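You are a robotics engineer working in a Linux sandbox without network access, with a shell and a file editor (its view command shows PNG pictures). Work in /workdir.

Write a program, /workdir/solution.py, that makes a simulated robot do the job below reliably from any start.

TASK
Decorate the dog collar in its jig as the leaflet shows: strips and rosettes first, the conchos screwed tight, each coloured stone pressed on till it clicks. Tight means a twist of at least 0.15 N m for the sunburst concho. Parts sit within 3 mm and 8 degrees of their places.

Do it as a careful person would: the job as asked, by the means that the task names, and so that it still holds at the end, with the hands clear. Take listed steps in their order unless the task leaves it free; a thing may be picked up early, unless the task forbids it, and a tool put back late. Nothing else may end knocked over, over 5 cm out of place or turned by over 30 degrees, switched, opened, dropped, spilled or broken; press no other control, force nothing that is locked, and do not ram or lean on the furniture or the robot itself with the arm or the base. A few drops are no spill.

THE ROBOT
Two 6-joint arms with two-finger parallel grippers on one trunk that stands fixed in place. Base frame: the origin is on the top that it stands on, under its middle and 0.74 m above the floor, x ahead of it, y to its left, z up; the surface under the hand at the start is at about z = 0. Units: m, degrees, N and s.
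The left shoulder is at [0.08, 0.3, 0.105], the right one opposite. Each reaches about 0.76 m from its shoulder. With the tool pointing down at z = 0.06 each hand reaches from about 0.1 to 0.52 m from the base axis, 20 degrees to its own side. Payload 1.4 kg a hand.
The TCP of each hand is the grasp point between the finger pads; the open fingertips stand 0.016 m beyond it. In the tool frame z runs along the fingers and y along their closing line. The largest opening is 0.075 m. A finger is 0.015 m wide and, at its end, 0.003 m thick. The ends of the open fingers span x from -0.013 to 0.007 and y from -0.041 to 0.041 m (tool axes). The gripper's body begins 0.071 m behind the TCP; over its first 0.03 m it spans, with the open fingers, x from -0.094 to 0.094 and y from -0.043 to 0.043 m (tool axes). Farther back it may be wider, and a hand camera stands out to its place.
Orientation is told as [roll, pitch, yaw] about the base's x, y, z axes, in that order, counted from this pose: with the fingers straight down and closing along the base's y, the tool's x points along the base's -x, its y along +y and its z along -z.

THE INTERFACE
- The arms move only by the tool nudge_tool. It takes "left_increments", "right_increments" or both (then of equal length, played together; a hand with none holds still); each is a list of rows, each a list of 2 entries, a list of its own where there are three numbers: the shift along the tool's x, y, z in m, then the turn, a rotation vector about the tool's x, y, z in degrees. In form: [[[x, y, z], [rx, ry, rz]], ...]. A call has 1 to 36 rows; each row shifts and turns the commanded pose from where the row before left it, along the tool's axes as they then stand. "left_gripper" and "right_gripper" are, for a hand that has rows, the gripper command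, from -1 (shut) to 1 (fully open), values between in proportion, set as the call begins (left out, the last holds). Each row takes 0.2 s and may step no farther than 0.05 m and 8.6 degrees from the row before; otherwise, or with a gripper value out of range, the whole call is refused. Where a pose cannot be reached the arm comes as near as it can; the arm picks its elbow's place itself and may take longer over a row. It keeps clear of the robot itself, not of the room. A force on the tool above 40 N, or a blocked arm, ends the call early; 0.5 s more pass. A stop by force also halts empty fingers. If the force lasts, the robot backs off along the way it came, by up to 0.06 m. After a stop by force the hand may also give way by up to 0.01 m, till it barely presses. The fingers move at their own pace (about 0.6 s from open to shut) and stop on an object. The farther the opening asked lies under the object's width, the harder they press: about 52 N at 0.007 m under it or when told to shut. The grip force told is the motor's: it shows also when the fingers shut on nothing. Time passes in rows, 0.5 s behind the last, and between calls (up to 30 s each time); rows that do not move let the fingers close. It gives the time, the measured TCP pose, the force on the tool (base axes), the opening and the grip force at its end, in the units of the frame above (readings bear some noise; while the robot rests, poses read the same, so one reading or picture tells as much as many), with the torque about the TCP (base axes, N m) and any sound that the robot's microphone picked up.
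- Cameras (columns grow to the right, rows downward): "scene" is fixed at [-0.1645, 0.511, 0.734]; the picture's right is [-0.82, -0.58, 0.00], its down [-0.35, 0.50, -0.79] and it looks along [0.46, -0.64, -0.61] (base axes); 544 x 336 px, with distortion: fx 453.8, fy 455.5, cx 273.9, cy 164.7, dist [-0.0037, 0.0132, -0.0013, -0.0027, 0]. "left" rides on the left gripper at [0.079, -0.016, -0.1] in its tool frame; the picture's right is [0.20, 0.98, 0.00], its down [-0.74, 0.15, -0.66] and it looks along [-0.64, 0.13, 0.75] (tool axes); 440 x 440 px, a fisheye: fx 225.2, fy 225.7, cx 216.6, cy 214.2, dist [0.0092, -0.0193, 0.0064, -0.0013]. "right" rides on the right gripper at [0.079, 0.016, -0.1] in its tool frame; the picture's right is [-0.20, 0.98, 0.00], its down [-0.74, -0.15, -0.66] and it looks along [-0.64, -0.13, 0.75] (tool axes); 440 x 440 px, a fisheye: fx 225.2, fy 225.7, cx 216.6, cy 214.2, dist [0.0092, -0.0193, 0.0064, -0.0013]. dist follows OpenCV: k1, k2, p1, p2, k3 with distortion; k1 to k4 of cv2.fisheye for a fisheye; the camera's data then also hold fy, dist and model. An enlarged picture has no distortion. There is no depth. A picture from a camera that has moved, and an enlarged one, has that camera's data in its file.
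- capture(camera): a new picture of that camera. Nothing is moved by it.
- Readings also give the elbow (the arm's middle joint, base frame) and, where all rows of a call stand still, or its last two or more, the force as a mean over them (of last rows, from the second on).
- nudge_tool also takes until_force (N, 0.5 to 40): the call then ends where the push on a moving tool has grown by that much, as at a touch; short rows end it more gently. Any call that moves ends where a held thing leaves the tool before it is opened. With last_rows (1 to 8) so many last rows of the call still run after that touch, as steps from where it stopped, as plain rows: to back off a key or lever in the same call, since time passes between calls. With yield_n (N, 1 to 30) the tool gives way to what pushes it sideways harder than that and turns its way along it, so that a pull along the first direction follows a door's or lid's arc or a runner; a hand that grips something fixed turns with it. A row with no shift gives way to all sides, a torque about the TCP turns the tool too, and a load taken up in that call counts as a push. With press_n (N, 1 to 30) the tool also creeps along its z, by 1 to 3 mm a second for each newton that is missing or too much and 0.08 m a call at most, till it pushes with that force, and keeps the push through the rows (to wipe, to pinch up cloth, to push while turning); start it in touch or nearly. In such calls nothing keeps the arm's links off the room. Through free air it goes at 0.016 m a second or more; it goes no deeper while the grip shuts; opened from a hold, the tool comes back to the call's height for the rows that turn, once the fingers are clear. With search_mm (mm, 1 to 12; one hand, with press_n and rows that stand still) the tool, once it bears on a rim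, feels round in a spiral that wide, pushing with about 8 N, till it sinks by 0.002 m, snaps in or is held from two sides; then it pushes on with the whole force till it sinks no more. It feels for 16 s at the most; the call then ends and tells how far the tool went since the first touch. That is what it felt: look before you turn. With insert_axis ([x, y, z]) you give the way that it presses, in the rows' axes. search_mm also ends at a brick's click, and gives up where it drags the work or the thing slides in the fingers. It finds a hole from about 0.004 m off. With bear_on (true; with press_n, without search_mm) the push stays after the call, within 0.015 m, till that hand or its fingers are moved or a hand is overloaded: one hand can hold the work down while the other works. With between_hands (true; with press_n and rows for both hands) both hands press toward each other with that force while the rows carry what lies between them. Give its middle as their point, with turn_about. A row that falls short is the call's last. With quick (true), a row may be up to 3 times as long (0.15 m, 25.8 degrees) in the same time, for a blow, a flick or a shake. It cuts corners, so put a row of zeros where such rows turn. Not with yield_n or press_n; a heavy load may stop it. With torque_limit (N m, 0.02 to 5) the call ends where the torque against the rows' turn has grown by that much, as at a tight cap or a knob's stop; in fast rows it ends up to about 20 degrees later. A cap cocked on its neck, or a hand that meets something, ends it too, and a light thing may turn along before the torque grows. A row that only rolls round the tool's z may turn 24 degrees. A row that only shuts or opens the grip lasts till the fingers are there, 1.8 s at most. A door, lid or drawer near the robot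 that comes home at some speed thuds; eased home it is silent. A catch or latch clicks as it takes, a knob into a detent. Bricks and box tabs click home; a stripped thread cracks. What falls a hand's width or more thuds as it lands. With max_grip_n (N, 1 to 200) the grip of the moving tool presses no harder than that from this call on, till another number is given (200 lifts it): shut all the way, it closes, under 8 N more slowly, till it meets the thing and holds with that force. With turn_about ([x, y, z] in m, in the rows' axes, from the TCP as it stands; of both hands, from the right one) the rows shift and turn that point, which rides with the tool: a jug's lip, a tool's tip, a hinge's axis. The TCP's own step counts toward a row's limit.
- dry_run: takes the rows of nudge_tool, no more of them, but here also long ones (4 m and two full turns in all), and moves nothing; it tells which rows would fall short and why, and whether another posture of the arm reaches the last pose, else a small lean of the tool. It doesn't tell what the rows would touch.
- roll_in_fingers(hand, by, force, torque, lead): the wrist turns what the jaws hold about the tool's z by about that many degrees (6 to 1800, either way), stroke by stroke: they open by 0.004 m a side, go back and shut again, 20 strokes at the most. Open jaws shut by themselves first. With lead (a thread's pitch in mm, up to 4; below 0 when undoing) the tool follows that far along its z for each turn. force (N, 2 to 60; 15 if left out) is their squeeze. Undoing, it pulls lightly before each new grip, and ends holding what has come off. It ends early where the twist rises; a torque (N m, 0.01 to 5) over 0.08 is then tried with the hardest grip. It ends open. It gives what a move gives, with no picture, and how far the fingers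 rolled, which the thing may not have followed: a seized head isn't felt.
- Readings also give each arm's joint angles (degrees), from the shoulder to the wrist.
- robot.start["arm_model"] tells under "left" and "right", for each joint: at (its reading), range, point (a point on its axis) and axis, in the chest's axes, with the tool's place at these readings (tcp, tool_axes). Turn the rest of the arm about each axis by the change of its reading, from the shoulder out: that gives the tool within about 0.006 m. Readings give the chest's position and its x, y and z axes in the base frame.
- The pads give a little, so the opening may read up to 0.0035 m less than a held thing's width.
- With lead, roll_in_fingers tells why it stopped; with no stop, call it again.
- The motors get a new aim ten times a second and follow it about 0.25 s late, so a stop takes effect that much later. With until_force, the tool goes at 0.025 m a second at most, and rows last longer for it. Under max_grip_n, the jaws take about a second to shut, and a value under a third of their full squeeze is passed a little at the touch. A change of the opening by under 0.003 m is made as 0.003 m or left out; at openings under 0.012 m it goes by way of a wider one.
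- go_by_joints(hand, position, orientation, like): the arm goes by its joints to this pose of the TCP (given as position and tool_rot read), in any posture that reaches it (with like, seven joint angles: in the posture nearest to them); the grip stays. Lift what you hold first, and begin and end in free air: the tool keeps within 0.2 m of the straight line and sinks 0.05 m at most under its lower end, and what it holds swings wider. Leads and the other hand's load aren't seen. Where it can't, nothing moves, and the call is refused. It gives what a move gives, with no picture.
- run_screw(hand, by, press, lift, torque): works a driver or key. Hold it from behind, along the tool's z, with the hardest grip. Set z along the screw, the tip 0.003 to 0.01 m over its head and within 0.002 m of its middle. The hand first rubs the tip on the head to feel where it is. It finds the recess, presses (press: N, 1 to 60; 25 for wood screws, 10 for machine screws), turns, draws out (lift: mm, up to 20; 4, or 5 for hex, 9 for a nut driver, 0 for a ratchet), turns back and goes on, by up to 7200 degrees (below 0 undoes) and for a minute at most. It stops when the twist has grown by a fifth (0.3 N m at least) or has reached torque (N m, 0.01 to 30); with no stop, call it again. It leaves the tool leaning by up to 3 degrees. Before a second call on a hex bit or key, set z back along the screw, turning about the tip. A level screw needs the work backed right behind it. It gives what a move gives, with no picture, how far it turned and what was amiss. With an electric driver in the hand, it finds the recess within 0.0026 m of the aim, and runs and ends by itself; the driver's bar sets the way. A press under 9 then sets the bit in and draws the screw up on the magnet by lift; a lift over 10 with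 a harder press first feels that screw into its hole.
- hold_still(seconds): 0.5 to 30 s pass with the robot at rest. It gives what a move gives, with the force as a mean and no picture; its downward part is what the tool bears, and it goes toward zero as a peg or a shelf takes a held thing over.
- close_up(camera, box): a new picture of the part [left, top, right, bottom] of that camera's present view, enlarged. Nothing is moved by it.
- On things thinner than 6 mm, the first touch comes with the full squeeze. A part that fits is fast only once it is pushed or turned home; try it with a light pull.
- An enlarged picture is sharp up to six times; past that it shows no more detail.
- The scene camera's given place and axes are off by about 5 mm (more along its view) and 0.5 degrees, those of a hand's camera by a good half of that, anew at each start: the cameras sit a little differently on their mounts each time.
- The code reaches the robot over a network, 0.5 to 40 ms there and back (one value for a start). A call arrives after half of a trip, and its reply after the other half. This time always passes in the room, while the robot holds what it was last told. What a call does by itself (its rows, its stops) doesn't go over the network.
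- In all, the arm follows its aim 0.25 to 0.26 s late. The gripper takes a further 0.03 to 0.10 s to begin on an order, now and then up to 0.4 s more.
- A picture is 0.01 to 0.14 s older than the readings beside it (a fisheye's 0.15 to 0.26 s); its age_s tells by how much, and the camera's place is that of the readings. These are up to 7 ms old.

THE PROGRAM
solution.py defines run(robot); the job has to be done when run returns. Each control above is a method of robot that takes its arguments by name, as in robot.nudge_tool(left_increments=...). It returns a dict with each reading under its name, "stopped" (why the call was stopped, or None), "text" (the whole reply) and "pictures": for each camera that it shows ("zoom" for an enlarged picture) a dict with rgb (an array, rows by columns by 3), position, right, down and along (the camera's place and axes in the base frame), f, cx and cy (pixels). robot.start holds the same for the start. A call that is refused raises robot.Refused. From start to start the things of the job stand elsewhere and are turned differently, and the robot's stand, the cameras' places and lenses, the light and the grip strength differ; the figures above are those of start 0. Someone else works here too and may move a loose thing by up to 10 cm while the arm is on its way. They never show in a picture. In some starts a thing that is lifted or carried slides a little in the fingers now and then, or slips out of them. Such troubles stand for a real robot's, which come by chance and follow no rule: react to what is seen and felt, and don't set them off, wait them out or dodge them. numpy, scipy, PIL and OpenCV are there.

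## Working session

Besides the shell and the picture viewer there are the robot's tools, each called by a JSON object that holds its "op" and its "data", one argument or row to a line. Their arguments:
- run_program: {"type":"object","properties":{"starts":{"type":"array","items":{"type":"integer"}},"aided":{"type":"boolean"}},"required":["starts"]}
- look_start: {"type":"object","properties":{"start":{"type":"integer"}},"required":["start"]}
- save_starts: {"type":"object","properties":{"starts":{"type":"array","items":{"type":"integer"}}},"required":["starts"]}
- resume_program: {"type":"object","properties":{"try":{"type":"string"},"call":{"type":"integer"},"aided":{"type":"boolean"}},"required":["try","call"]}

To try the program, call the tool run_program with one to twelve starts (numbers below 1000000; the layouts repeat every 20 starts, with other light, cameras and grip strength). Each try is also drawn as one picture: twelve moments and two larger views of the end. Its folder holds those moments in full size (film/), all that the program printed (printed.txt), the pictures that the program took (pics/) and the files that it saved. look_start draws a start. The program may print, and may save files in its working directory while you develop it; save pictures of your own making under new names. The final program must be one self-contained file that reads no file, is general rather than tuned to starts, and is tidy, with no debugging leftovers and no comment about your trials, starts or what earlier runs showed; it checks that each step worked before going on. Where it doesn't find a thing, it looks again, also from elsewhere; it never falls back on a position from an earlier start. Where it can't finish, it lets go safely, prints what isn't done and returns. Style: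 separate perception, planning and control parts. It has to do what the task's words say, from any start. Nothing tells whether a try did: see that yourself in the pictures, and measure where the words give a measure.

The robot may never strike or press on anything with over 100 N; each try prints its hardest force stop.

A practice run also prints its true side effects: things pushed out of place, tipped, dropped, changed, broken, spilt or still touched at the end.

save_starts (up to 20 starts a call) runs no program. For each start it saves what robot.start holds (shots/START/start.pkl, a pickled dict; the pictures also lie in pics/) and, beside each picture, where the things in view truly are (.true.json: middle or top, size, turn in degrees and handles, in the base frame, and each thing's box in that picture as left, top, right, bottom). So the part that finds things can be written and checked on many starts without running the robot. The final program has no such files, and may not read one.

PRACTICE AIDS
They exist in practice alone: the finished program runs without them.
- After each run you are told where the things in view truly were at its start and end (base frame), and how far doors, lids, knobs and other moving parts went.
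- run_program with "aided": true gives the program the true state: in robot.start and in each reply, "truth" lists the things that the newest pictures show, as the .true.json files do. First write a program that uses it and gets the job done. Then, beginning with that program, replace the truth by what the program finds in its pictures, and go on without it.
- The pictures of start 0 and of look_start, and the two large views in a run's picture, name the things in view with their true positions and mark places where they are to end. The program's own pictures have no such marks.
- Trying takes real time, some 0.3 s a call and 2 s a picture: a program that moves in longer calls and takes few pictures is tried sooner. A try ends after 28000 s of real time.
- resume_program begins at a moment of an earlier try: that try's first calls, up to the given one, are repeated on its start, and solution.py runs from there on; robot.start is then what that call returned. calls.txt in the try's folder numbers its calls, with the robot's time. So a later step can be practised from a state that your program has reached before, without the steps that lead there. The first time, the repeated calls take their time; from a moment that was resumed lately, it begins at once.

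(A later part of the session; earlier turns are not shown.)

```bash
cd /workdir && ls && ls src dev dev/old && wc -l src/* && cat build.sh && diff -r dev/old/src_033 src
```

```text
build.sh
dev
looks.pkl
mont.py
pics
runs
shots
solution.py
src
start0
truth20.txt
verbose.txt
dev:
an1.py
b1.py
b10.py
b11.py
b2.py
b3.py
b4.py
b5.py
b6.py
b7.py
b8.py
b9.py
ba.py
ba2.pkl
ba2.py
ba3.pkl
ba3.py
ba4.pkl
ba4.py
ba5.pkl
ba5.py
ba6.pkl
ba6.py
ba7.py
c1.py
common.py
d1.py
d2.py
d3.py
d4.py
d5.py
d6.py
d7.py
e1.py
e2.py
e3.py
e30.py
e4.py
e5.py
e6.py
e7.py
e8.py
e9.py
ed1.py
ed2.py
ed3.py
ed4.py
fing.py
fing2.py
fing3.py
force.py
g1.py
h1.py
h2.py
h3.py
h4.py
h5.py
h6.py
h7.py
h8.py
h9.py
harness.py
id1.py
k1.py
k10.py
k11.py
k2.py
k3.py
k4.py
k5.py
k6.py
k7.py
k8.py
k9.py
kin.py
layouts.pkl
lib0.py
lib1.py
mv.py
n10.pkl
o1.py
o2.py
o3.py
o4.py
old
ortho0.py
p0.py
p1.py
p2.py
p3.py
p4.py
plot.py
sheet.py
smoke.py
stiff.py
strips.pkl
sub.py
t1.py
t10.py
t11.py
t12.py
t13.py
t14.py
t15.py
t2.py
t3.py
t4.py
t5.py
t6.py
t7.py
t8.py
t9.py
tr.py
trace.py
u1.py
u2.py
u3.py
u4.py
u5.py
v1.py
v2.py
z1.py
z2.py
z3.py
z4.py

dev/old:
solution_032.py
src_021
src_023
src_024
src_025
src_026
src_027b
src_028
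src_030
src_032
src_033

src:
a_base.py
b_shapes.py
c_picture.py
d_parts.py
e_plan.py
f_hand.py
g_job.py
   223 src/a_base.py
   468 src/b_shapes.py
   352 src/c_picture.py
   491 src/d_parts.py
   456 src/e_plan.py
   245 src/f_hand.py
   415 src/g_job.py
  2650 total
#!/bin/bash
cd /workdir; cat src/[a-z]_*.py "$@" > solution.py; python3 -c "import solution"
diff -r dev/old/src_033/b_shapes.py src/b_shapes.py
415c415
<         self.stitches = Edges.seams(10.8 * MM, STITCH * np.arange(-9.5, 10), self.HEIGHT,
---
>         self.stitches = Edges.seams(10.8 * MM, STITCH * np.arange(-9.5, 10), 0.0,
424c424,425
<         return self.outline(eye) + holes[across > 0.6] + self.stitches
---
>         stitches = self.stitches.moved(pose(self.HEIGHT * (eye[2] > 0) * UP))
>         return self.outline(eye) + holes[across > 0.6] + stitches
diff -r dev/old/src_033/d_parts.py src/d_parts.py
230c230,231
<                   starts([(0, 1), (10, 4), (24, 2)], shifts[:3], (-8, 8))]
---
>                   starts([(0, 1), (10, 4), (24, 2)], shifts[:3], (-8, 8)),
>                   starts([(52, 2), (72, 2), (89, 2)], shifts[:3])]
232c233
<         tilts = {"stone": [(35, 6), (90, 10), (145, 6), (180, 1)], "rosette": [(20, 4)],
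---
>         tilts = {"stone": [(35, 6), (90, 10), (145, 6), (180, 1)], "rosette": [(20, 4), (50, 6)],
286c287
<     missed lists the grasps that failed, each as the part as it seemed, the hand and its pose.
---
>     missed lists the grasps that didn't end with a release: the part, the hand and its pose.
diff -r dev/old/src_033/e_plan.py src/e_plan.py
36a37,41
> def by_faces(grip):
>     """Whether the pads meet the faces of a part with this pose in the tool's frame."""
>     return abs(grip[1, 2]) > 0.6
> 
> 
40,41c45,47
<     square = turn_onto(frame[:3, 2], frame[:3, 2] * (1 - across))
<     if held.shape.name == "strip":
---
>     if by_faces(frame):
>         square = turn_onto(frame[:3, 2], across * np.sign(frame[1, 2]))
>     elif held.shape.name == "strip":
42a49,50
>     else:
>         square = turn_onto(frame[:3, 2], frame[:3, 2] * (1 - across))
211a220,249
>     def pinches(self, hand, part):
>         """The grasps at the faces of a leaning strip or rosette, each with its own cost.
> 
>         The fingers straddle its upper edge and, as they shut, swing it about its lower one.
>         """
>         shape, strip = part.shape, part.shape.name == "strip"
>         normal = part.frame[:3, 2] * np.copysign(1, part.frame[2, 2])
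>         uphill = part.frame[:3, 0] * part.frame[2, 0] if strip else UP - normal * normal[2]
>         if np.linalg.norm(uphill) < 0.22:
>             return
>         uphill = unit(uphill)
>         hinge, misses = np.cross(uphill, normal), self.scene.misses(part)
>         foot, upper = (part.middle + side * shape.RADIUS * uphill for side in (-1, 1))
>         for slope, side, pitch, along in product((58, 72, 108, 122), (1, -1), (0, -12, 12),
>                                                  (0, -16, 16, -28, 28) if strip else (0,)):
>             swing = slope * DEG - np.arcsin(uphill[2])
>             rising, across = np.array([uphill, side * normal]) @ rotation(-swing * hinge)
>             axes = np.c_[np.cross(rising, across), across, -rising] @ rotation([0, pitch * DEG, 0])
>             tip = foot + 1.3 * shape.RADIUS * rising
>             level = unit(across * [1, 1, 0])
>             reach = max(abs((upper - tip) @ across) + 3.5 * MM,
>                         (abs((upper - tip) @ level) + 3.5 * MM) / (across @ level))
>             tool = pose(tip + along * MM * hinge - Gripper.TIP * axes[:, 2], axes)
>             grip = inverse(tool) @ part.frame
>             face_on = abs(unit(hand.model.mount[:3, 3] - grip[:3, 3]) @ grip[:3, 2])
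>             if abs(swing) < 48 * DEG and face_on > 0.33 and 2 * reach < Gripper.FULL_OPENING:
>                 cost = 12 / (1 + len(misses)) + abs(along) / 16 + abs(pitch) / 12 + 4 * sum(
>                     is_near(tool, missed, 20 * DEG) for _, missed in misses)
>                 yield cost, Grasp(hand, part, grip, 2 * reach)
> 
221c259
<         options, usual = [], self.usual_grip(seat.shape)
---
>         options, pinches, usual = [], [], self.usual_grip(seat.shape)
234a273,275
>                 if part.shape.name in ("strip", "rosette"):
>                     pinches += [(common + cost + inertia * (not self.is_over(grasp, 30 * DEG)), grasp)
>                                 for cost, grasp in self.pinches(hand, part)]
239a281,285
>         def pinch_cost(grasp, _):
>             openings = np.linspace(grasp.part.shape.HEIGHT, grasp.opening, 4)
>             return (self.touch_cost(grasp.tool, openings, solids[grasp.part])
>                     + self.reach_cost(grasp.hand, grasp.tool, 0.02)), grasp
> 
251c297,298
<         return cheapest(options, further_cost, 120)[1]
---
>         limit, pinch = cheapest(pinches, pinch_cost, 120)
>         return cheapest(options, further_cost, limit)[1] or pinch
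321,323c368,370
<         turns = []
<         for turn, pitch in product(np.arange(-180, 180, 22.5) * DEG, self.PITCHES):
<             axes = tool_axes(tool_yaw(hand.tool) + turn, pitch)
---
>         turns, rolls = [], (-0.55, -0.3, 0.3, 0.55) if by_faces(held.frame) else (0.0,)
>         for turn, pitch, roll in product(np.arange(-180, 180, 22.5) * DEG, self.PITCHES, rolls):
>             axes = tool_axes(tool_yaw(hand.tool) + turn, pitch, roll)
diff -r dev/old/src_033/f_hand.py src/f_hand.py
73,74c73,76
<     def has(self, shape):
<         return -5 * MM < self.opening - 2 * shape.RADIUS < 2 * MM
---
>     def has(self, shape, grip):
>         """Whether the fingers stand as far apart as a part in that grip would keep them."""
>         width = shape.HEIGHT if by_faces(grip) else 2 * shape.RADIUS
>         return max(width - 5 * MM, 1.2 * MM) < self.opening < width + 2 * MM
diff -r dev/old/src_033/g_job.py src/g_job.py
138c138
<         if not hand.has(part.shape):
---
>         if not hand.has(part.shape, grasp.grip):
140d139
<         self.scene.missed.pop()
150c149
<         held = hand.has(hand.held.shape) and find_held(from_hand, hand.held)
---
>         held = hand.has(hand.held.shape, hand.held.frame) and find_held(from_hand, hand.held)
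157a157
>         self.scene.missed.pop()
273c273
<         if not hand.has(seat.shape):
---
>         if not hand.has(seat.shape, grip):
338c338
<         if hand.held and not hand.has(hand.held.shape):
---
>         if hand.held and not hand.has(hand.held.shape, hand.held.frame):
```

```bash
cd /workdir && cat src/a_base.py src/e_plan.py
```

```text
"""Decorates the dog collar in its jig: strips, rosettes, conchos, stones.

The file has five parts: geometry, the shapes of the things, perception, planning and
control. All poses are 4 x 4 matrices in the bench frame, whose origin lies on the table
under the collar's middle post, with y along the collar toward the buckle and z up.
"""
from contextlib import suppress
from copy import copy
from dataclasses import dataclass, field
from functools import lru_cache, partial
from itertools import combinations, product

import cv2
import numpy as np
from scipy.ndimage import distance_transform_edt, gaussian_filter1d
from scipy.spatial import ConvexHull
from scipy.spatial.transform import Rotation

# ======================================================================================
# Geometry
# ======================================================================================

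MM = 0.001
DEG = np.pi / 180
UP = np.array([0.0, 0.0, 1.0])
TOOL_DOWN = np.diag([-1.0, 1.0, -1.0])
HANDS = ("right", "left")


def unit(vectors):
    vectors = np.asarray(vectors, float)
    return vectors / np.maximum(np.linalg.norm(vectors, axis=-1, keepdims=True), 1e-12)


def rotation(vector):
    return cv2.Rodrigues(np.asarray(vector, float))[0]


def rotation_vector(matrix):
    return Rotation.from_matrix(matrix).as_rotvec()


def pose(position=(0, 0, 0), axes=np.eye(3)):
    result = np.eye(4)
    result[:3, :3], result[:3, 3] = axes, position
    return result


def squared(axes):
    """The rotation whose columns are nearest to these rounded axes."""
    left, _, right = np.linalg.svd(np.array(axes, float).T)
    return left @ right


def inverse(frame):
    return np.linalg.inv(frame)


def apply(frame, points):
    return np.asarray(points) @ frame[:3, :3].T + frame[:3, 3]


def shifted(frame, shift):
    return pose(shift) @ frame


def motion(twist, pivot):
    """The rigid motion that turns by twist[3:] about the pivot and shifts by twist[:3]."""
    turn = rotation(twist[3:])
    return pose(pivot + twist[:3] - turn @ pivot, turn)


def twist_of(frame, pivot):
    return np.r_[apply(frame, pivot) - pivot, rotation_vector(frame[:3, :3])]


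def difference(goal, frame):
    return twist_of(goal @ inverse(frame), frame[:3, 3])


def angle_between(a, b):
    return float(np.arccos(np.clip(unit(a) @ unit(b), -1, 1)))


def turn_onto(a, b):
    """The smallest rotation that brings direction a to direction b."""
    axis = np.cross(a, b)
    if np.linalg.norm(axis) < 1e-9:
        axis = np.cross(a, [0.6, 0.8, 0.01])
    return rotation(unit(axis) * angle_between(a, b))


def yaw_of(frame):
    return float(np.arctan2(frame[1, 0], frame[0, 0]))


def wrapped(angle, period=2 * np.pi):
    return (angle + period / 2) % period - period / 2


def circle(radius, height, count, phase=0.0):
    angles = phase + np.arange(count) * 2 * np.pi / count
    return np.c_[radius * np.cos(angles), radius * np.sin(angles), np.full(count, height)]


def level_grid(xs, ys, spacing, height):
    x, y = np.meshgrid(np.arange(*xs, spacing), np.arange(*ys, spacing), indexing="ij")
    return np.stack([x, y, np.full(x.shape, height)], -1)


def spread(shift, turn):
    """A diagonal covariance of a twist from its standard deviations."""
    return np.diag(np.r_[np.broadcast_to(shift, 3), np.broadcast_to(turn, 3)] ** 2)


class Chain:
    """The forward and inverse kinematics of one arm, as its readings tell them."""

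    JOINTS = [0, 1, 3, 4, 5, 6]

    def __init__(self, start, hand):
        model = start["arm_model"][hand]
        chest = np.array([0.0, 0.0, start["chest position"][2]])
        self.rest = np.array(model["at"])[self.JOINTS] * DEG
        self.limits = np.array(model["range"])[self.JOINTS] * DEG
        self.points = np.array(model["point"])[self.JOINTS] + chest
        self.axes = unit(np.array(model["axis"])[self.JOINTS])
        self.tool = pose(model["tcp"] + chest, squared(model["tool_axes"]))

    def solve(self, joints):
        """The tool's pose, and the axis and a point on the axis of each joint."""
        turn, shift = np.eye(3), np.zeros(3)
        axes, points = np.empty((6, 3)), np.empty((6, 3))
        for i, angle in enumerate(joints - self.rest):
            axes[i], points[i] = turn @ self.axes[i], turn @ self.points[i] + shift
            turn = turn @ rotation(self.axes[i] * angle)
            shift = points[i] - turn @ self.points[i]
        return pose(shift, turn) @ self.tool, axes, points

    def forward(self, joints):
        return self.solve(joints)[0]

    def jacobian(self, joints):
        tool, axes, points = self.solve(joints)
        return np.vstack([np.cross(axes, tool[:3, 3] - points).T, axes.T])

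    def guess(self, goal):
        """An elbow-up posture that faces the goal."""
        reach = goal[:2, 3] - self.points[0, :2]
        heading = np.arctan2(reach[1], reach[0])
        roll = wrapped(yaw_of(goal @ pose(axes=TOOL_DOWN)) - heading)
        signs = np.sign(self.axes[:, 2])
        return np.array([heading * signs[0], 0.5, 1.6, 1.0, np.pi / 2, roll * signs[5]])

    def backward(self, goal, joints=None):
        """The joint angles that reach the goal, or None; the limits are not checked."""
        joints = np.array(self.guess(goal) if joints is None else joints)
        for _ in range(25):
            tool, axes, points = self.solve(joints)
            error = np.r_[goal[:3, 3] - tool[:3, 3],
                          cv2.Rodrigues(goal[:3, :3] @ tool[:3, :3].T)[0].ravel()]
            if np.abs(error).max() < 2e-5:
                return joints
            jacobian = np.vstack([np.cross(axes, tool[:3, 3] - points).T, axes.T])
            step = np.linalg.solve(jacobian.T @ jacobian + 1e-6 * np.eye(6), jacobian.T @ error)
            joints += step * min(1.0, 0.5 / np.abs(step).max())
        return None

    def margin(self, joints):
        """How far the posture keeps from the nearest joint limit."""
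        return min((joints - self.limits[:, 0]).min(), (self.limits[:, 1] - joints).min())

    def ramp(self, start, end, stride=0.03, turn=6 * DEG):
        """Postures from one to another, with the tool's place on a straight line."""
        first, last = self.forward(start), self.forward(end)
        shift = last[:3, 3] - first[:3, 3]
        count = int(max(np.linalg.norm(shift) / stride, np.abs(end - start).max() / turn,
                        np.linalg.norm(difference(last, first)[3:]) / turn)) + 1
        postures = []
        for share in np.arange(1, count + 1) / count:
            between = start + share * (end - start)
            frame = self.forward(between)
            frame[:3, 3] = first[:3, 3] + share * shift
            straight = self.backward(frame, between)
            fits = straight is not None and self.margin(straight) > 0
            postures.append(straight if fits else between)
        return postures


class Hull:
    """A convex solid."""

    def __init__(self, corners):
        self.corners = np.asarray(corners, float)
        planes = np.unique(ConvexHull(self.corners).equations.round(7), axis=0)
        self.normals, self.offsets = planes[:, :3], planes[:, 3]

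    @staticmethod
    def box(xs, ys, top, bottom=-0.02):
        return Hull([[x, y, z] for x in xs for y in ys for z in (bottom, top)])

    @property
    def top(self):
        return self.corners[:, 2].max()

    def moved(self, frame):
        hull = copy(self)
        hull.corners, hull.normals = apply(frame, self.corners), self.normals @ frame[:3, :3].T
        hull.offsets = self.offsets - hull.normals @ frame[:3, 3]
        return hull

    def distance(self, points):
        """At most the distance of each point from the solid; below zero inside it."""
        return (points @ self.normals.T + self.offsets).max(axis=1)

    def hides(self, eye, points, margin=0.0):
        """Whether the solid, grown by the margin, lies between the eye and each point."""
        height = self.normals @ eye + self.offsets - margin
        rate = (points - eye) @ self.normals.T
        crossing = -height / np.where(np.abs(rate) < 1e-12, 1e-12, rate)
        enters = np.where(rate < 0, crossing, 0).max(axis=1)
        leaves = np.where(rate >= 0, crossing, 1).min(axis=1)
        return np.maximum(enters, 0) < np.minimum(leaves, 1)


# ======================================================================================
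# Planning
# ======================================================================================

def cheapest(options, further_cost, limit):
    """The (cost, option) that costs least with its further cost, which is found only at need.

    further_cost(option, allowance) gives that cost and the option as it is to be told.
    """
    best = (limit, None)
    for cost, option in sorted(options, key=lambda pair: pair[0]):
        if cost >= best[0]:
            break
        more, option = further_cost(option, best[0] - cost)
        if cost + more < best[0]:
            best = (cost + more, option)
    return best


def tool_axes(yaw, pitch=0.0, roll=0.0):
    """Fingers down, turned about the vertical, then about the closing line and across it."""
    return rotation(yaw * UP) @ rotation([0, pitch, 0]) @ rotation([roll, 0, 0]) @ TOOL_DOWN


def tool_yaw(tool):
    return yaw_of(tool @ pose(axes=TOOL_DOWN))


def is_near(tool, other, angle):
    """Whether the one pose is about over the other and turned from it by less than the angle."""
    step = difference(tool, other)
    return np.linalg.norm(step[:2]) < 0.015 and np.linalg.norm(step[3:]) < angle


def by_faces(grip):
    """Whether the pads meet the faces of a part with this pose in the tool's frame."""
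    return abs(grip[1, 2]) > 0.6


def between_pads(held):
    """The part as the pads will hold it: midway between them and square to them."""
    frame, across = held.frame, np.array([0.0, 1.0, 0.0])
    if by_faces(frame):
        square = turn_onto(frame[:3, 2], across * np.sign(frame[1, 2]))
    elif held.shape.name == "strip":
        square = turn_onto(frame[:3, 0], across * np.sign(frame[1, 0]))
    else:
        square = turn_onto(frame[:3, 2], frame[:3, 2] * (1 - across))
    twist = np.r_[-held.middle * across, rotation_vector(square)]
    return Part(held.shape, motion(twist, held.middle) @ frame)


@dataclass
class Grasp:
    """A way to take a part; grip is the part's pose in the tool's frame."""

    hand: object
    part: Part
    grip: np.ndarray
    opening: float

    @property
    def tool(self):
        return self.part.frame @ inverse(self.grip)


class Planner:
    """Chooses grasps, places and routes that the arms reach and that keep clear of things.

    A cost of 1 is a small drawback, one of 10 as bad as putting a part down in between.
    """

    CRUISE, LANE, SPARE = 0.075, 0.09, 5 * MM
    # A part is seated at no more tilt in the fingers; a straighter elbow holds the tool badly.
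    MOST_TILT, STRAIGHT_ELBOW = 12 * DEG, 58 * DEG
    PITCHES = np.array([0, 6, -6, 12, -12, 20, -20, 28, -28, 35, -35, 40, -40, 44, -44]) * DEG
    # The leaflets lean back behind the board; nothing of them stands before this plane.
    LEAFLET = (np.array([0.24, 0.0, 0.0]), unit([-1.0, 0.0, 0.58]))
    # How far the fingertips reach past the middle of a part's wall, the best first.
    DEPTHS = {"stone": (0.6, -0.2, -1.0), "concho": (0.8, -0.2, -1.2),
              "rosette": (2.0, 1.2, 0.6), "strip": (1.5, 1.0, 0.6)}

    def __init__(self, scene, hands):
        self.scene, self.hands = scene, hands
        self.working, self.balked = hands[0], []

    # ---- what a pose costs

    def heading(self, hand, point):
        return unit((point - apply(hand.model.base, hand.chain.points[0])) * [1, 1, 0])

    def span(self, hand, point):
        """How far the point lies from the arm's foot."""
        return np.linalg.norm(apply(inverse(hand.model.base), point)[:2] - hand.chain.points[0, :2])

    def crowding(self, hand, joints):
        """The cost of coming near the leaflets, the other hand and the robot's own body."""
        tool, told = hand.model.tool(joints), hand.chain.forward(joints)
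        wrist = apply(tool, Gripper.WRIST)
        bulk = np.vstack([apply(tool, np.vstack([Gripper.PALM, Gripper.CAMERA, Gripper.TIP * UP])),
                          wrist + 0.08 * self.heading(hand, wrist)])
        leaflet = ((bulk - self.LEAFLET[0]) @ self.LEAFLET[1]).min()
        idle = next(other for other in self.hands if other is not hand)
        aside = self.parking(idle) if idle is self.working else idle.tool
        other = Gripper.BODY.distance(apply(inverse(aside), bulk)).min()
        foot = hand.chain.points[0, :2]
        palm = apply(told, Gripper.skin(0.04))[:, :2]
        lens = apply(told, hand.model.mount[:3, 3])[:2]
        body = min(np.linalg.norm(palm[:-1] - foot, axis=1).min() - 0.052,
                   np.linalg.norm(lens - foot) - 0.09, np.linalg.norm(palm, axis=1).min() - 0.055)
        lacks = [(6 * MM - leaflet) / (5 * MM), (0.05 - other) / (6 * MM),
                 (5 * MM - body) / (2 * MM)]
        return (np.maximum(lacks, 0.0) ** 2).sum()

    def reach_cost(self, hand, tool, rise):
        """The cost of the arm's postures from this pose to one that much higher."""
        joints = hand.model.joints_for(tool)
        above = None if joints is None else hand.model.joints_for(shifted(tool, rise * UP), joints)
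        margin = -1 if above is None else min(hand.chain.margin(joints), hand.chain.margin(above))
        if margin < 1.5 * DEG:
            return np.inf
        balks = sum(owner is hand and is_near(tool, goal, 30 * DEG) for owner, goal in self.balked)
        stretch = max(0.0, self.STRAIGHT_ELBOW - joints[2]) / (7 * DEG)
        cramp = max(0.0, 2 - margin / (3 * DEG))
        return cramp + stretch ** 2 + self.crowding(hand, joints) + 6 * balks

    def touch_cost(self, tool, openings, solids):
        """The cost of the hand's coming near these low things; above them it may come nearer."""
        points = apply(tool, np.vstack([Gripper.skin(opening) for opening in openings]))
        points = points[points[:, 2] < 0.04]
        both = np.vstack([points, points + 3 * MM * UP])
        gaps = np.min([solid.distance(both) for solid in solids], axis=0) / MM
        return 8 * max(0.0, 0.3 - gaps.min()) + 0.6 * max(0.0, 3.3 - gaps[len(points):].min()) ** 2

    def snag_cost(self, grasp, solids):
        """The cost of a thing's lying so close under the part that the fingers may shut on it."""
        low = shifted(grasp.tool, -1.5 * MM * UP)
        wide, shut = (apply(low, Gripper.skin(opening))
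                      for opening in (grasp.opening, 2 * grasp.part.shape.RADIUS))
        return 8 * any(solid.distance(shut).min() < 0 < solid.distance(wide).min()
                       for solid in solids)

    def handicap(self, hand, seat):
        """The cost of this hand's working at the seat: of a long reach and of short strokes."""
        cost = 20 * max(0.0, self.span(hand, seat.frame[:3, 3]) - 0.40)
< truncated lines 371-414 >
...ls):
                axes = tool_axes(yaw, pitch, roll)
                skew, tilt = abs(axes[:, 1] @ axis), abs(wrapped(aligned - pitch))
                if skew > (0.4 if strip else 0.2):
                    continue
                cost = (0.5 * (pitch / (20 * DEG)) ** 2 + 100 * skew ** 2 + 5 * abs(roll)
                        + 0.3 * (yaw / (90 * DEG)) ** 2 + turn)
                if len(seat_yaws) and tilt < self.MOST_TILT:
                    cost += 1.5 * (tilt / self.MOST_TILT) ** 2
                else:
                    cost += 10 + tilt / (20 * DEG) + max(0.0, tilt - 70 * DEG) / (3 * DEG)
                cost += sum(1 + 3 * (owner is hand and np.trace(missed[:3, :3].T @ axes) > 2.85)
                            for owner, missed in misses)
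                yield cost, axes

    def grips(self, hand, part, axes):
        """The grasps at this orientation, each with its own cost."""
        shape, strip = part.shape, part.shape.name == "strip"
        misses = self.scene.misses(part) if strip else []
        shifts = ([(0, along * MM) for along in (0, -8, 8, -16, 16, -24, 24)] if strip
                  else [(offset * MM, 0) for offset in (0, -2.5, 2.5)])
        for (rank, depth), (offset, along), (narrow, spare) in product(
                enumerate(self.DEPTHS[shape.name]), shifts, ((0, 10 * MM), (0.8, 6 * MM))):
            grip = self.grip_for(shape, axes.T @ part.frame[:3, :3], depth, offset, along)
            grasp = Grasp(hand, part, grip, 2 * shape.RADIUS + spare)
            again = sum(np.linalg.norm((tool - grasp.tool)[:3, 3]) < 4 * MM for _, tool in misses)
            off_middle = abs(offset) / (2.5 * MM) + abs(along) / (25 * MM)
            yield 0.8 * rank + off_middle + narrow + 2 * again, grasp

    def pinches(self, hand, part):
        """The grasps at the faces of a leaning strip or rosette, each with its own cost.

        The fingers straddle its upper edge and, as they shut, swing it about its lower one.
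        """
        shape, strip = part.shape, part.shape.name == "strip"
        normal = part.frame[:3, 2] * np.copysign(1, part.frame[2, 2])
        uphill = part.frame[:3, 0] * part.frame[2, 0] if strip else UP - normal * normal[2]
        if np.linalg.norm(uphill) < 0.22:
            return
        uphill = unit(uphill)
        hinge, misses = np.cross(uphill, normal), self.scene.misses(part)
        foot, upper = (part.middle + side * shape.RADIUS * uphill for side in (-1, 1))
        for slope, side, pitch, along in product((58, 72, 108, 122), (1, -1), (0, -12, 12),
                                                 (0, -16, 16, -28, 28) if strip else (0,)):
            swing = slope * DEG - np.arcsin(uphill[2])
            rising, across = np.array([uphill, side * normal]) @ rotation(-swing * hinge)
            axes = np.c_[np.cross(rising, across), across, -rising] @ rotation([0, pitch * DEG, 0])
            tip = foot + 1.3 * shape.RADIUS * rising
            level = unit(across * [1, 1, 0])
            reach = max(abs((upper - tip) @ across) + 3.5 * MM,
                        (abs((upper - tip) @ level) + 3.5 * MM) / (across @ level))
            tool = pose(tip + along * MM * hinge - Gripper.TIP * axes[:, 2], axes)
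            grip = inverse(tool) @ part.frame
            face_on = abs(unit(hand.model.mount[:3, 3] - grip[:3, 3]) @ grip[:3, 2])
            if abs(swing) < 48 * DEG and face_on > 0.33 and 2 * reach < Gripper.FULL_OPENING:
                cost = 12 / (1 + len(misses)) + abs(along) / 16 + abs(pitch) / 12 + 4 * sum(
                    is_near(tool, missed, 20 * DEG) for _, missed in misses)
                yield cost, Grasp(hand, part, grip, 2 * reach)

    def is_over(self, grasp, angle):
        """Whether the working hand already hovers where the grasp needs it."""
        return grasp.hand is self.working and is_near(grasp.tool, grasp.hand.tool, angle)

    def grasp(self, seat, inertia=0.0):
        """The best grasp at a known part that is next for the seat, or None.

        inertia is the cost of any grasp for which the working hand has to go elsewhere.
        """
        options, pinches, usual = [], [], self.usual_grip(seat.shape)
        parts = self.scene.next_for(seat)
        begun = any(self.scene.is_on(part, seat) for part in parts)
        solids = {part: self.solids_near(part.middle, without=part) for part in parts}
        for hand in self.hands:
            yaws = np.array([tool_yaw(self.holding(usual, seat, yaw, seat.height))
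                             for _, yaw in self.seatings(hand, usual, seat)])
            handicap = min(self.handicap(hand, seat), np.inf if begun else 5)
            for part in solids:
                far = self.span(hand, part.middle)
                way = np.linalg.norm(part.middle - hand.tool[:3, 3]) + abs(part.middle[1] - seat.y)
                common = handicap + 2 * way + 20 * max(0.0, far - 0.36) + 50 * max(0.0, far - 0.48)
                options += [(common + cost, (hand, part, axes))
                            for cost, axes in self.approaches(hand, part, yaws) if far < 0.56]
                if part.shape.name in ("strip", "rosette"):
                    pinches += [(common + cost + inertia * (not self.is_over(grasp, 30 * DEG)), grasp)
                                for cost, grasp in self.pinches(hand, part)]

        def fingers_cost(grasp, _):
            near, openings = solids[grasp.part], (grasp.opening, 2 * grasp.part.shape.RADIUS)
            return self.touch_cost(grasp.tool, openings, near) + self.snag_cost(grasp, near), grasp

        def pinch_cost(grasp, _):
            openings = np.linspace(grasp.part.shape.HEIGHT, grasp.opening, 4)
            return (self.touch_cost(grasp.tool, openings, solids[grasp.part])
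                    + self.reach_cost(grasp.hand, grasp.tool, 0.02)), grasp

        def further_cost(option, allowance):
            hand, part, axes = option
            tool = pose(part.middle - (Gripper.TIP + 2 * MM) * axes[:, 2], axes)
            reach = self.reach_cost(hand, tool, part.shape.HEIGHT + 5 * MM)
            if reach < allowance and seat.base:
                reach += self.sight_cost(hand, tool, part, solids[part])
            grasps = [(reach + cost + inertia * (not self.is_over(grasp, 30 * DEG)), grasp)
                      for cost, grasp in (self.grips(*option) if reach < allowance else ())]
            cost, grasp = cheapest(grasps, fingers_cost, allowance)
            return (np.inf, None) if grasp is None else (cost, grasp)

        limit, pinch = cheapest(pinches, pinch_cost, 120)
        return cheapest(options, further_cost, limit)[1] or pinch

    # ---- places

    def holding(self, grip, seat, yaw, height):
        """The tool's pose that holds the part over the seat, turned by yaw from its own turn."""
        place = self.scene.seated(seat).frame
        return place @ pose((height - seat.height) * UP, rotation(yaw * UP)) @ inverse(grip)

    def seatings(self, hand, grip, seat):
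        """The part's yaws on the seat that the hand can hold, with their costs, anticlockwise."""
        shape = seat.shape
        if angle_between(grip[:3, 2], -UP) > self.MOST_TILT + 4 * DEG:
            return []
        level = self.holding(grip, seat, 0.0, seat.height)
        ahead = yaw_of(pose(axes=turn_onto([1, 0, 0], self.heading(hand, level[:3, 3]))))
        step = shape.period if shape.name in ("strip", "rosette") else 15 * DEG
        middle = np.round((ahead - tool_yaw(level)) / step)
        solids, found = self.solids_near(level[:3, 3]), []
        for yaw in (middle + np.arange(-np.ceil(2 / step), np.ceil(2 / step) + 1)) * step:
            tool = self.holding(grip, seat, yaw, seat.height + 1 * MM)
            cost = self.reach_cost(hand, tool, seat.entry - seat.height + 5 * MM)
            cost += self.touch_cost(tool, (2 * shape.RADIUS + self.SPARE,), solids)
            if cost < 25 and abs(yaw + tool_yaw(level) - ahead) < 2.2:
                found.append((cost, yaw))
        return found

    def seating(self, hand, seat):
        """The yaw at which to set the held part on its seat, or None."""
        grip = hand.held.frame
        if seat.shape.name == "concho":
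            sweep = self.sweep(hand, grip, seat)
            return sweep and sweep[0]

        def turning(yaw):
            turn = tool_yaw(self.holding(grip, seat, yaw, seat.height))
            return abs(wrapped(turn - tool_yaw(hand.tool))) + 0.3 * abs(turn)

        found = [(cost + turning(yaw), yaw) for cost, yaw in self.seatings(hand, grip, seat)]
        return min(found)[1] if found else None

    def sweep(self, hand, grip, seat, at_seat=False):
        """The first and last yaw of the longest clockwise stroke about the seat, or None.

        A hand that is at the seat already keeps to a stroke that it can turn into.
        """
        runs = []
        for cost, yaw in self.seatings(hand, grip, seat):
            if cost < 3:
                joined = runs and yaw - runs[-1][0] < 16 * DEG
                runs.append((yaw, runs[-1][1] if joined else yaw))
        now = tool_yaw(hand.tool) - tool_yaw(self.holding(grip, seat, 0.0, seat.height))

        def merit(run):
            length = run[0] - run[1]
            return length - 1.5 * at_seat * max(0.0, abs(wrapped(now - np.mean(run))) - length / 2)

        return max(runs, key=merit, default=None)

    def resting_place(self, hand, seat):
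        """The tool's pose that sets the held part down, as upright as may be, for the seat."""
        held, scene = hand.held, self.scene
        usual, opening = self.usual_grip(held.shape), 2 * held.shape.RADIUS + self.SPARE
        takers = [other for other in self.hands
                  if self.seatings(other, self.usual_grip(seat.shape), seat)] or self.hands
        on_board = level_grid((0.08, 0.16), (-0.24, 0.23), 0.02, Bench.BOARD[2]).reshape(-1, 3)
        beside = level_grid((0.08, 0.16), (0.03, 0.09), 0.02, 0.0).reshape(-1, 3)
        spots = np.vstack([on_board, beside + [0, Bench.BOARD[1][1], 0],
                           beside * [1, -1, 1] + [0, Bench.BOARD[1][0], 0]])
        length = np.outer(np.linspace(-1, 1, 9), [0, held.shape.SPAN - held.shape.RADIUS, 0])
        turns, rolls = [], (-0.55, -0.3, 0.3, 0.55) if by_faces(held.frame) else (0.0,)
        for turn, pitch, roll in product(np.arange(-180, 180, 22.5) * DEG, self.PITCHES, rolls):
            axes = tool_axes(tool_yaw(hand.tool) + turn, pitch, roll)
            part = Part(held.shape, pose(axes=axes) @ held.frame)
            if held.shape.name != "strip" or abs(part.frame[1, 1]) > 0.9:
                cost = part.tilt / (6 * DEG) + 0.5 * (pitch / (20 * DEG)) ** 2 + 0.5 * abs(turn)
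                turns.append((cost, (axes, part)))
        least = min(cost for cost, _ in turns)
        turns = [(cost - least, turn) for cost, turn in turns]

        def crowded(spot):
            room = min(solid.distance(spot + length + 3 * MM * UP).min() for solid in scene.solids()
                       if solid.top > spot[2] + 1 * MM) - held.shape.RADIUS
            return (max(0.0, 0.02 - room) / (5 * MM)) ** 2

        def best_turn(spot, allowance):
            solids = self.solids_near(spot)
            grasps = [pose(spot, rotation(yaw * UP)) @ inverse(usual) for yaw in (0, np.pi)]
            taking = min(self.reach_cost(taker, tool, 0.03) for taker in takers for tool in grasps)

            def cost_of(turn, _):
                axes, part = turn
                under = np.r_[part.middle[:2], part.solid.corners[:, 2].min()]
                tool = pose(spot - under, axes)
                cost = self.touch_cost(shifted(tool, 1 * MM * UP), (opening,), solids)
                return cost + self.reach_cost(hand, tool, 0.02), tool

            cost, tool = cheapest(turns, cost_of, allowance - taking)
            return (np.inf, None) if tool is None else (cost + taking, tool)

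        ways = 3 * np.linalg.norm(spots - hand.tool[:3, 3], axis=1) + np.abs(spots[:, 1] - seat.y)
        options = [(crowded(spot) + way, spot) for spot, way in zip(spots, ways)]
        return cheapest(options, best_turn, 40)[1]

    # ---- routes and views

    def reachable(self, hand, tool):
        """The pose, leant outward as far as the arm needs to reach it; None if that fails."""
        axis = np.cross(self.heading(hand, tool[:3, 3]), UP)
        for lean in np.arange(0, 45, 3) * DEG:
            leant = pose(tool[:3, 3], rotation(lean * axis) @ tool[:3, :3])
            joints = hand.model.joints_for(leant)
            if joints is not None and hand.chain.margin(joints) > 1 * DEG:
                return leant
        return None

    def route(self, hand, goal):
        """The poses by way of which the hand goes to the goal; None if it can't."""
        def raised(tool):
            return shifted(tool, max(0.0, self.CRUISE - tool[2, 3]) * UP)

        def in_lane(tool):
            place = np.r_[self.LANE, raised(tool)[1:3, 3]]
            swing = turn_onto(self.heading(hand, tool[:3, 3]), self.heading(hand, place))
            return pose(place, swing @ rotation(tool_yaw(tool) * UP) @ TOOL_DOWN)

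        def cost_of(tools, _):
            tools = [self.reachable(hand, tool) for tool in tools]
            if any(tool is None for tool in tools):
                return np.inf, None
            postures = [hand.joints]
            for tool in tools:
                postures += hand.chain.ramp(postures[-1], hand.model.joints_for(tool))
            return max(self.crowding(hand, joints) for joints in postures), tools

        start = hand.tool
        options = [(0.5 * len(lanes), [raised(start), *map(in_lane, lanes), raised(goal), goal])
                   for lanes in ((), (start,), (goal,), (start, goal))]
        if is_near(goal, start, 20 * DEG):
            options.append((-0.1, [goal]))
        return cheapest(options, cost_of, np.inf)[1]

    def views(self, round_number):
        """Hands and poses from which all of the table is seen; each round looks from elsewhere."""
        aside, nearer = ((0, 0), (0.045, 0.025), (-0.035, -0.02), (0.02, 0.05))[round_number % 4]
        places = ([(0.035, y) for y in (-0.24, -0.08, 0.08, 0.24)]
                  + [(0.13, y) for y in (0.275, 0.165, 0.055, -0.055, -0.165, -0.275)])
        for x, y in places:
            tool = pose([x - nearer, y + aside, 0.15], tool_axes(0.0, -3 * DEG))
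            hand = self.hands[int(apply(inverse(self.hands[0].model.base), tool[:3, 3])[1] > 0)]
            for yaw in (0.0, 60 * DEG, -60 * DEG):
                view = self.reachable(hand, tool @ pose(axes=rotation(yaw * UP)))
                if view is not None and self.crowding(hand, hand.model.joints_for(view)) < 6:
                    yield hand, view
                    break

    def parking(self, hand):
        place = apply(hand.model.base, np.r_[0.25, 1.2 * hand.chain.points[0, 1], 0.14])
        return pose([place[0], np.clip(place[1], -0.37, 0.47), 0.14], TOOL_DOWN)
```

```bash
cd /workdir && cat src/f_hand.py; 
```

```text
# ======================================================================================
# Control
# ======================================================================================

class Trouble(Exception):
    """A step didn't go as planned; it may be tried again."""


class Hopeless(Exception):
    """The job can't be carried on."""


class Hand:
    """One arm with its gripper and camera. Tool poses are true ones, in the bench frame.

    held is the part in the fingers, with its pose in the tool's frame.
    """

    # The angle by which friction holds each joint off its aim, and each joint's stiffness.
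    SLACK = np.array([0.3, 0.8, 0.5, 0.62, 0.58, 0.42]) * DEG
    STIFFNESS = np.array([80.0, 80.0, 80.0, 10.0, 10.0, 10.0])
    MOST_ROWS = 36

    def __init__(self, robot, name, bench):
        self.robot, self.name = robot, name
        self.chain = Chain(robot.start, name)
        self.heard, self.held = "", None
        self.read(robot.start)
        self.aim, self.bias = self.joints, np.zeros(6)
        self.commanded = self.chain.forward(self.aim)
        self.lens = Picture(robot.start["pictures"][name])
        mount = inverse(self.chain.forward(self.joints)) @ self.lens.stated_pose
        self.model = ArmModel(self.chain, inverse(bench), mount)

    # ---- readings

    def read(self, reply):
        told = Rotation.from_euler("xyz", reply[self.name + "_tool_rot"], degrees=True)
        rounded = np.array(reply[self.name + "_joint angles"])[Chain.JOINTS] * DEG
        exact = self.chain.backward(
            pose(reply[self.name + "_position"], told.as_matrix() @ TOOL_DOWN), rounded)
        self.joints = rounded if exact is None else exact
        self.opening = reply[self.name + "_opening"]
        self.heard += str(reply.get("heard") or "")
        self.reply = reply

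    @property
    def tool(self):
        return self.model.tool(self.joints)

    def joints_for(self, tool, near=None):
        joints = self.model.joints_for(tool, self.joints if near is None else near)
        if joints is None or self.chain.margin(joints) < 0:
            raise Trouble(f"the {self.name} hand can't reach a pose")
        return joints

    @property
    def twist(self):
        """The torque about the vertical that resists a clockwise turn."""
        return self.reply[self.name + "_ft_torque"][2]

    @property
    def clicked(self):
        """Whether a stone was heard to snap home, and not to pop off again."""
        return self.heard.rfind("snap") > self.heard.rfind("pop")

    @property
    def carried(self):
        return Part(self.held.shape, self.tool @ self.held.frame)

    def has(self, shape, grip):
        """Whether the fingers stand as far apart as a part in that grip would keep them."""
        width = shape.HEIGHT if by_faces(grip) else 2 * shape.RADIUS
        return max(width - 5 * MM, 1.2 * MM) < self.opening < width + 2 * MM

    # ---- moves

    def jump(self, tool):
        """Goes to a nearby pose by the robot's own path, which fixes anew what the arm aims at."""
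        aim = self.joints_for(tool)
        goal = self.chain.forward(aim)
        turn = Rotation.from_matrix(goal[:3, :3] @ TOOL_DOWN).as_euler("xyz", degrees=True)
        self.read(self.robot.go_by_joints(hand=self.name, position=goal[:3, 3].tolist(),
                                          orientation=turn.tolist()))
        self.aim, self.commanded = aim, goal

    def play(self, postures, **options):
        """Aims the joints at these postures in turn, 0.2 s each."""
        for first in range(0, len(postures), self.MOST_ROWS):
            chunk = postures[first:first + self.MOST_ROWS]
            rows, commanded = [], self.commanded
            for joints in chunk:
                # The robot rounds the rows; each makes up for what the one before has lost.
                step = inverse(commanded) @ self.chain.forward(joints)
                shift, turn = step[:3, 3].round(4), (rotation_vector(step[:3, :3]) / DEG).round(2)
                commanded = commanded @ pose(shift, rotation(turn * DEG))
                rows.append([shift.tolist(), turn.tolist()])
            self.read(self.robot.nudge_tool(**{self.name + "_increments": rows}, **options))
            self.aim, self.commanded = chunk[-1], commanded
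            if self.reply["stopped"]:
                self.aim, self.commanded = self.joints, self.chain.forward(self.joints)
                raise Trouble(f"the {self.name} hand was stopped: {self.reply['stopped']}")

    def travel(self, *tools, stride=0.03):
        """Goes through these poses; tells whether it got to the last."""
        postures = [self.aim]
        for tool in tools:
            postures += self.chain.ramp(postures[-1], self.model.joints_for(tool), stride)
        self.play(postures[1:] + [postures[-1]])
        return np.linalg.norm(difference(tools[-1], self.tool)[:3]) < 0.02

    def rise(self, height):
        """Goes straight up, slowly, as far as the joints allow."""
        postures, start = [self.aim], self.model.tool(self.aim)
        for rise in np.arange(3 * MM, height + 1 * MM, 3 * MM):
            joints = self.model.joints_for(shifted(start, rise * UP), postures[-1])
            if joints is not None and self.chain.margin(joints) > 0:
                postures.append(joints)
        self.play(postures + [postures[-1]])

    def quiver(self, joints, strengths):
        """Swings of all joints across their slack that leave the tool's place nearly still."""
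        swings = np.array(list(product((1, -1), repeat=6))[:32]) * self.SLACK
        shifts = swings @ self.model.jacobian(joints)[:3].T
        swing = swings[np.linalg.norm(shifts * [1, 1, 2], axis=1).argmin()]
        return np.outer(strengths * (-1) ** (np.arange(len(strengths)) // 2), swing)

    def shake_along(self, postures, swings=12):
        """Follows the postures with a quiver that ebbs at the last, so that friction can't hold."""
        ebb = np.repeat(np.linspace(1.7, 0.6, swings), 2)
        strengths = np.r_[np.full(len(postures), 1.7), ebb, 0, 0]
        postures = np.vstack([postures, np.tile(postures[-1], (2 * swings + 2, 1))])
        self.play(postures + self.quiver(postures[-1], strengths))

    def settle(self, tool, tolerance=0.8 * MM, tries=2):
        """Brings the tool to a nearby pose in free air, as exactly as the joints allow."""
        goal = self.joints_for(tool)
        for _ in range(tries):
            self.shake_along(self.chain.ramp(self.aim, goal + self.bias, 5 * MM, 4 * DEG))
            self.bias = np.clip(self.bias + 0.4 * (goal - self.joints), -0.5 * DEG, 0.5 * DEG)
            error = np.linalg.norm(difference(tool, self.tool)[:3])
            if error < tolerance:
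                break
            if error > 4 * MM:
                self.jump(tool)

    def glide(self, tool):
        """Creeps over to the pose, then up or down to it; what it meets can guide the hand."""
        level = shifted(tool, (self.model.tool(self.aim - self.bias) - tool)[2, 3] * UP)
        postures = [self.aim]
        for goal in (level, level, level, tool):
            aim = self.joints_for(goal) + self.bias
            postures += self.chain.ramp(postures[-1], aim, 0.6 * MM, 1 * DEG)
        self.shake_along(postures[1:])

    def lower(self, tool):
        """Glides down to the pose or onto what is in the way; gives how far above it that ends."""
        def short():
            return self.tool[2, 3] - tool[2, 3]

        self.glide(tool)
        if abs(short()) > 1.1 * MM:
            self.glide(shifted(tool, -np.clip(short(), -1.3 * MM, 2 * MM) * UP))
        if short() > 1.5 * MM:
            self.glide(shifted(tool, (short() - 1.5 * MM) * UP))
        return short()

    def follow(self, tools):
        """Passes through closely spaced poses, each joint leading by its slack."""
        postures = [self.joints]
        for tool in tools:
            postures.append(self.joints_for(tool, postures[-1]))
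        postures = np.array(postures[1:])
        lead = 0.8 * self.SLACK * np.clip(np.gradient(postures, axis=0) / (0.1 * DEG), -1, 1)
        postures += lead
        onset = self.chain.ramp(self.aim, postures[1], turn=8 * DEG)
        self.play([*onset, *postures[2:], postures[-1]])

    def press(self, forces, done):
        """Pushes down with each of these forces in turn till done() holds, and eases off."""
        rest, last = self.aim, 0.0
        per_newton = -self.model.jacobian(self.joints)[2] / self.STIFFNESS
        for force in forces:
            if not done():
                self.shake_along(rest + np.outer(np.linspace(last, force, 8), per_newton), 4)
                last = force
        self.play(np.linspace(self.aim, self.joints + 2 * per_newton, 5)[1:])

    def set_opening(self, opening, **options):
        command = float(np.clip(2 * opening / Gripper.FULL_OPENING - 1, -1, 1))
        self.play([self.aim] * 5, **{self.name + "_gripper": command}, **options)

    def shut(self, force):
        self.set_opening(0.0, max_grip_n=force)
        self.play([self.aim] * 4)

    # ---- pictures

    def blockers(self):
        frame = inverse(self.model.mount)
        return [(solid, frame) for solid in Gripper.fingers(self.opening) + [Gripper.BODY]]

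    def zoom(self, camera, point, radius):
        """An enlarged picture of a ball about the point, for the camera at that pose."""
        local = apply(inverse(camera), point)
        size = float(self.lens.size.min())
        half = np.clip(self.lens.focal[0] * radius / np.linalg.norm(local), size / 12, size / 4)
        middle = np.clip(self.lens.project(local), half, size - half)
        box = np.r_[middle - half, middle + half].tolist()
        return Picture(self.robot.close_up(camera=self.name, box=box)["pictures"]["zoom"])

    def look(self, landmarks, close_up=None):
        """Takes a wide picture, maybe an enlarged one too, and finds where the camera is."""
        def locate(model):
            tool = model.tool(self.joints)
            look = Look(pictures, tool @ model.mount, blockers)
            look.fit = locate_camera(look, tool[:3, 3], model.uncertainty(self.joints), landmarks)
            return look

        blockers = self.blockers()
        pictures = [Picture(self.robot.capture(camera=self.name)["pictures"][self.name])]
        if close_up:
            pictures.append(self.zoom(self.tool @ self.model.mount, *close_up))
        if self.held:
            blockers.append((self.held.shape.solid, inverse(self.model.mount) @ self.held.frame))
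        look = locate(self.model)
        if not look.fit and self.model.sightings:
            # An earlier look may have misled the model; a new one needs much of the bench in view.
            fresh = ArmModel(self.chain, self.model.base, self.model.mount)
            anew = locate(fresh)
            if anew.fit and anew.fit.matched > 150:
                self.model, look = fresh, anew
        if look.fit:
            self.model.learn(self.joints, look.camera, look.fit.information)
        return look

    def enlarge(self, look, point, radius):
        return Look([look.pictures[0], self.zoom(look.camera, point, radius)], look.camera,
                    look.blockers)

    def finger_pictures(self):
        return [self.zoom(self.model.mount, np.array([0, side * self.opening / 2, 3 * MM]), 0.026)
                for side in (-1, 1)]
```

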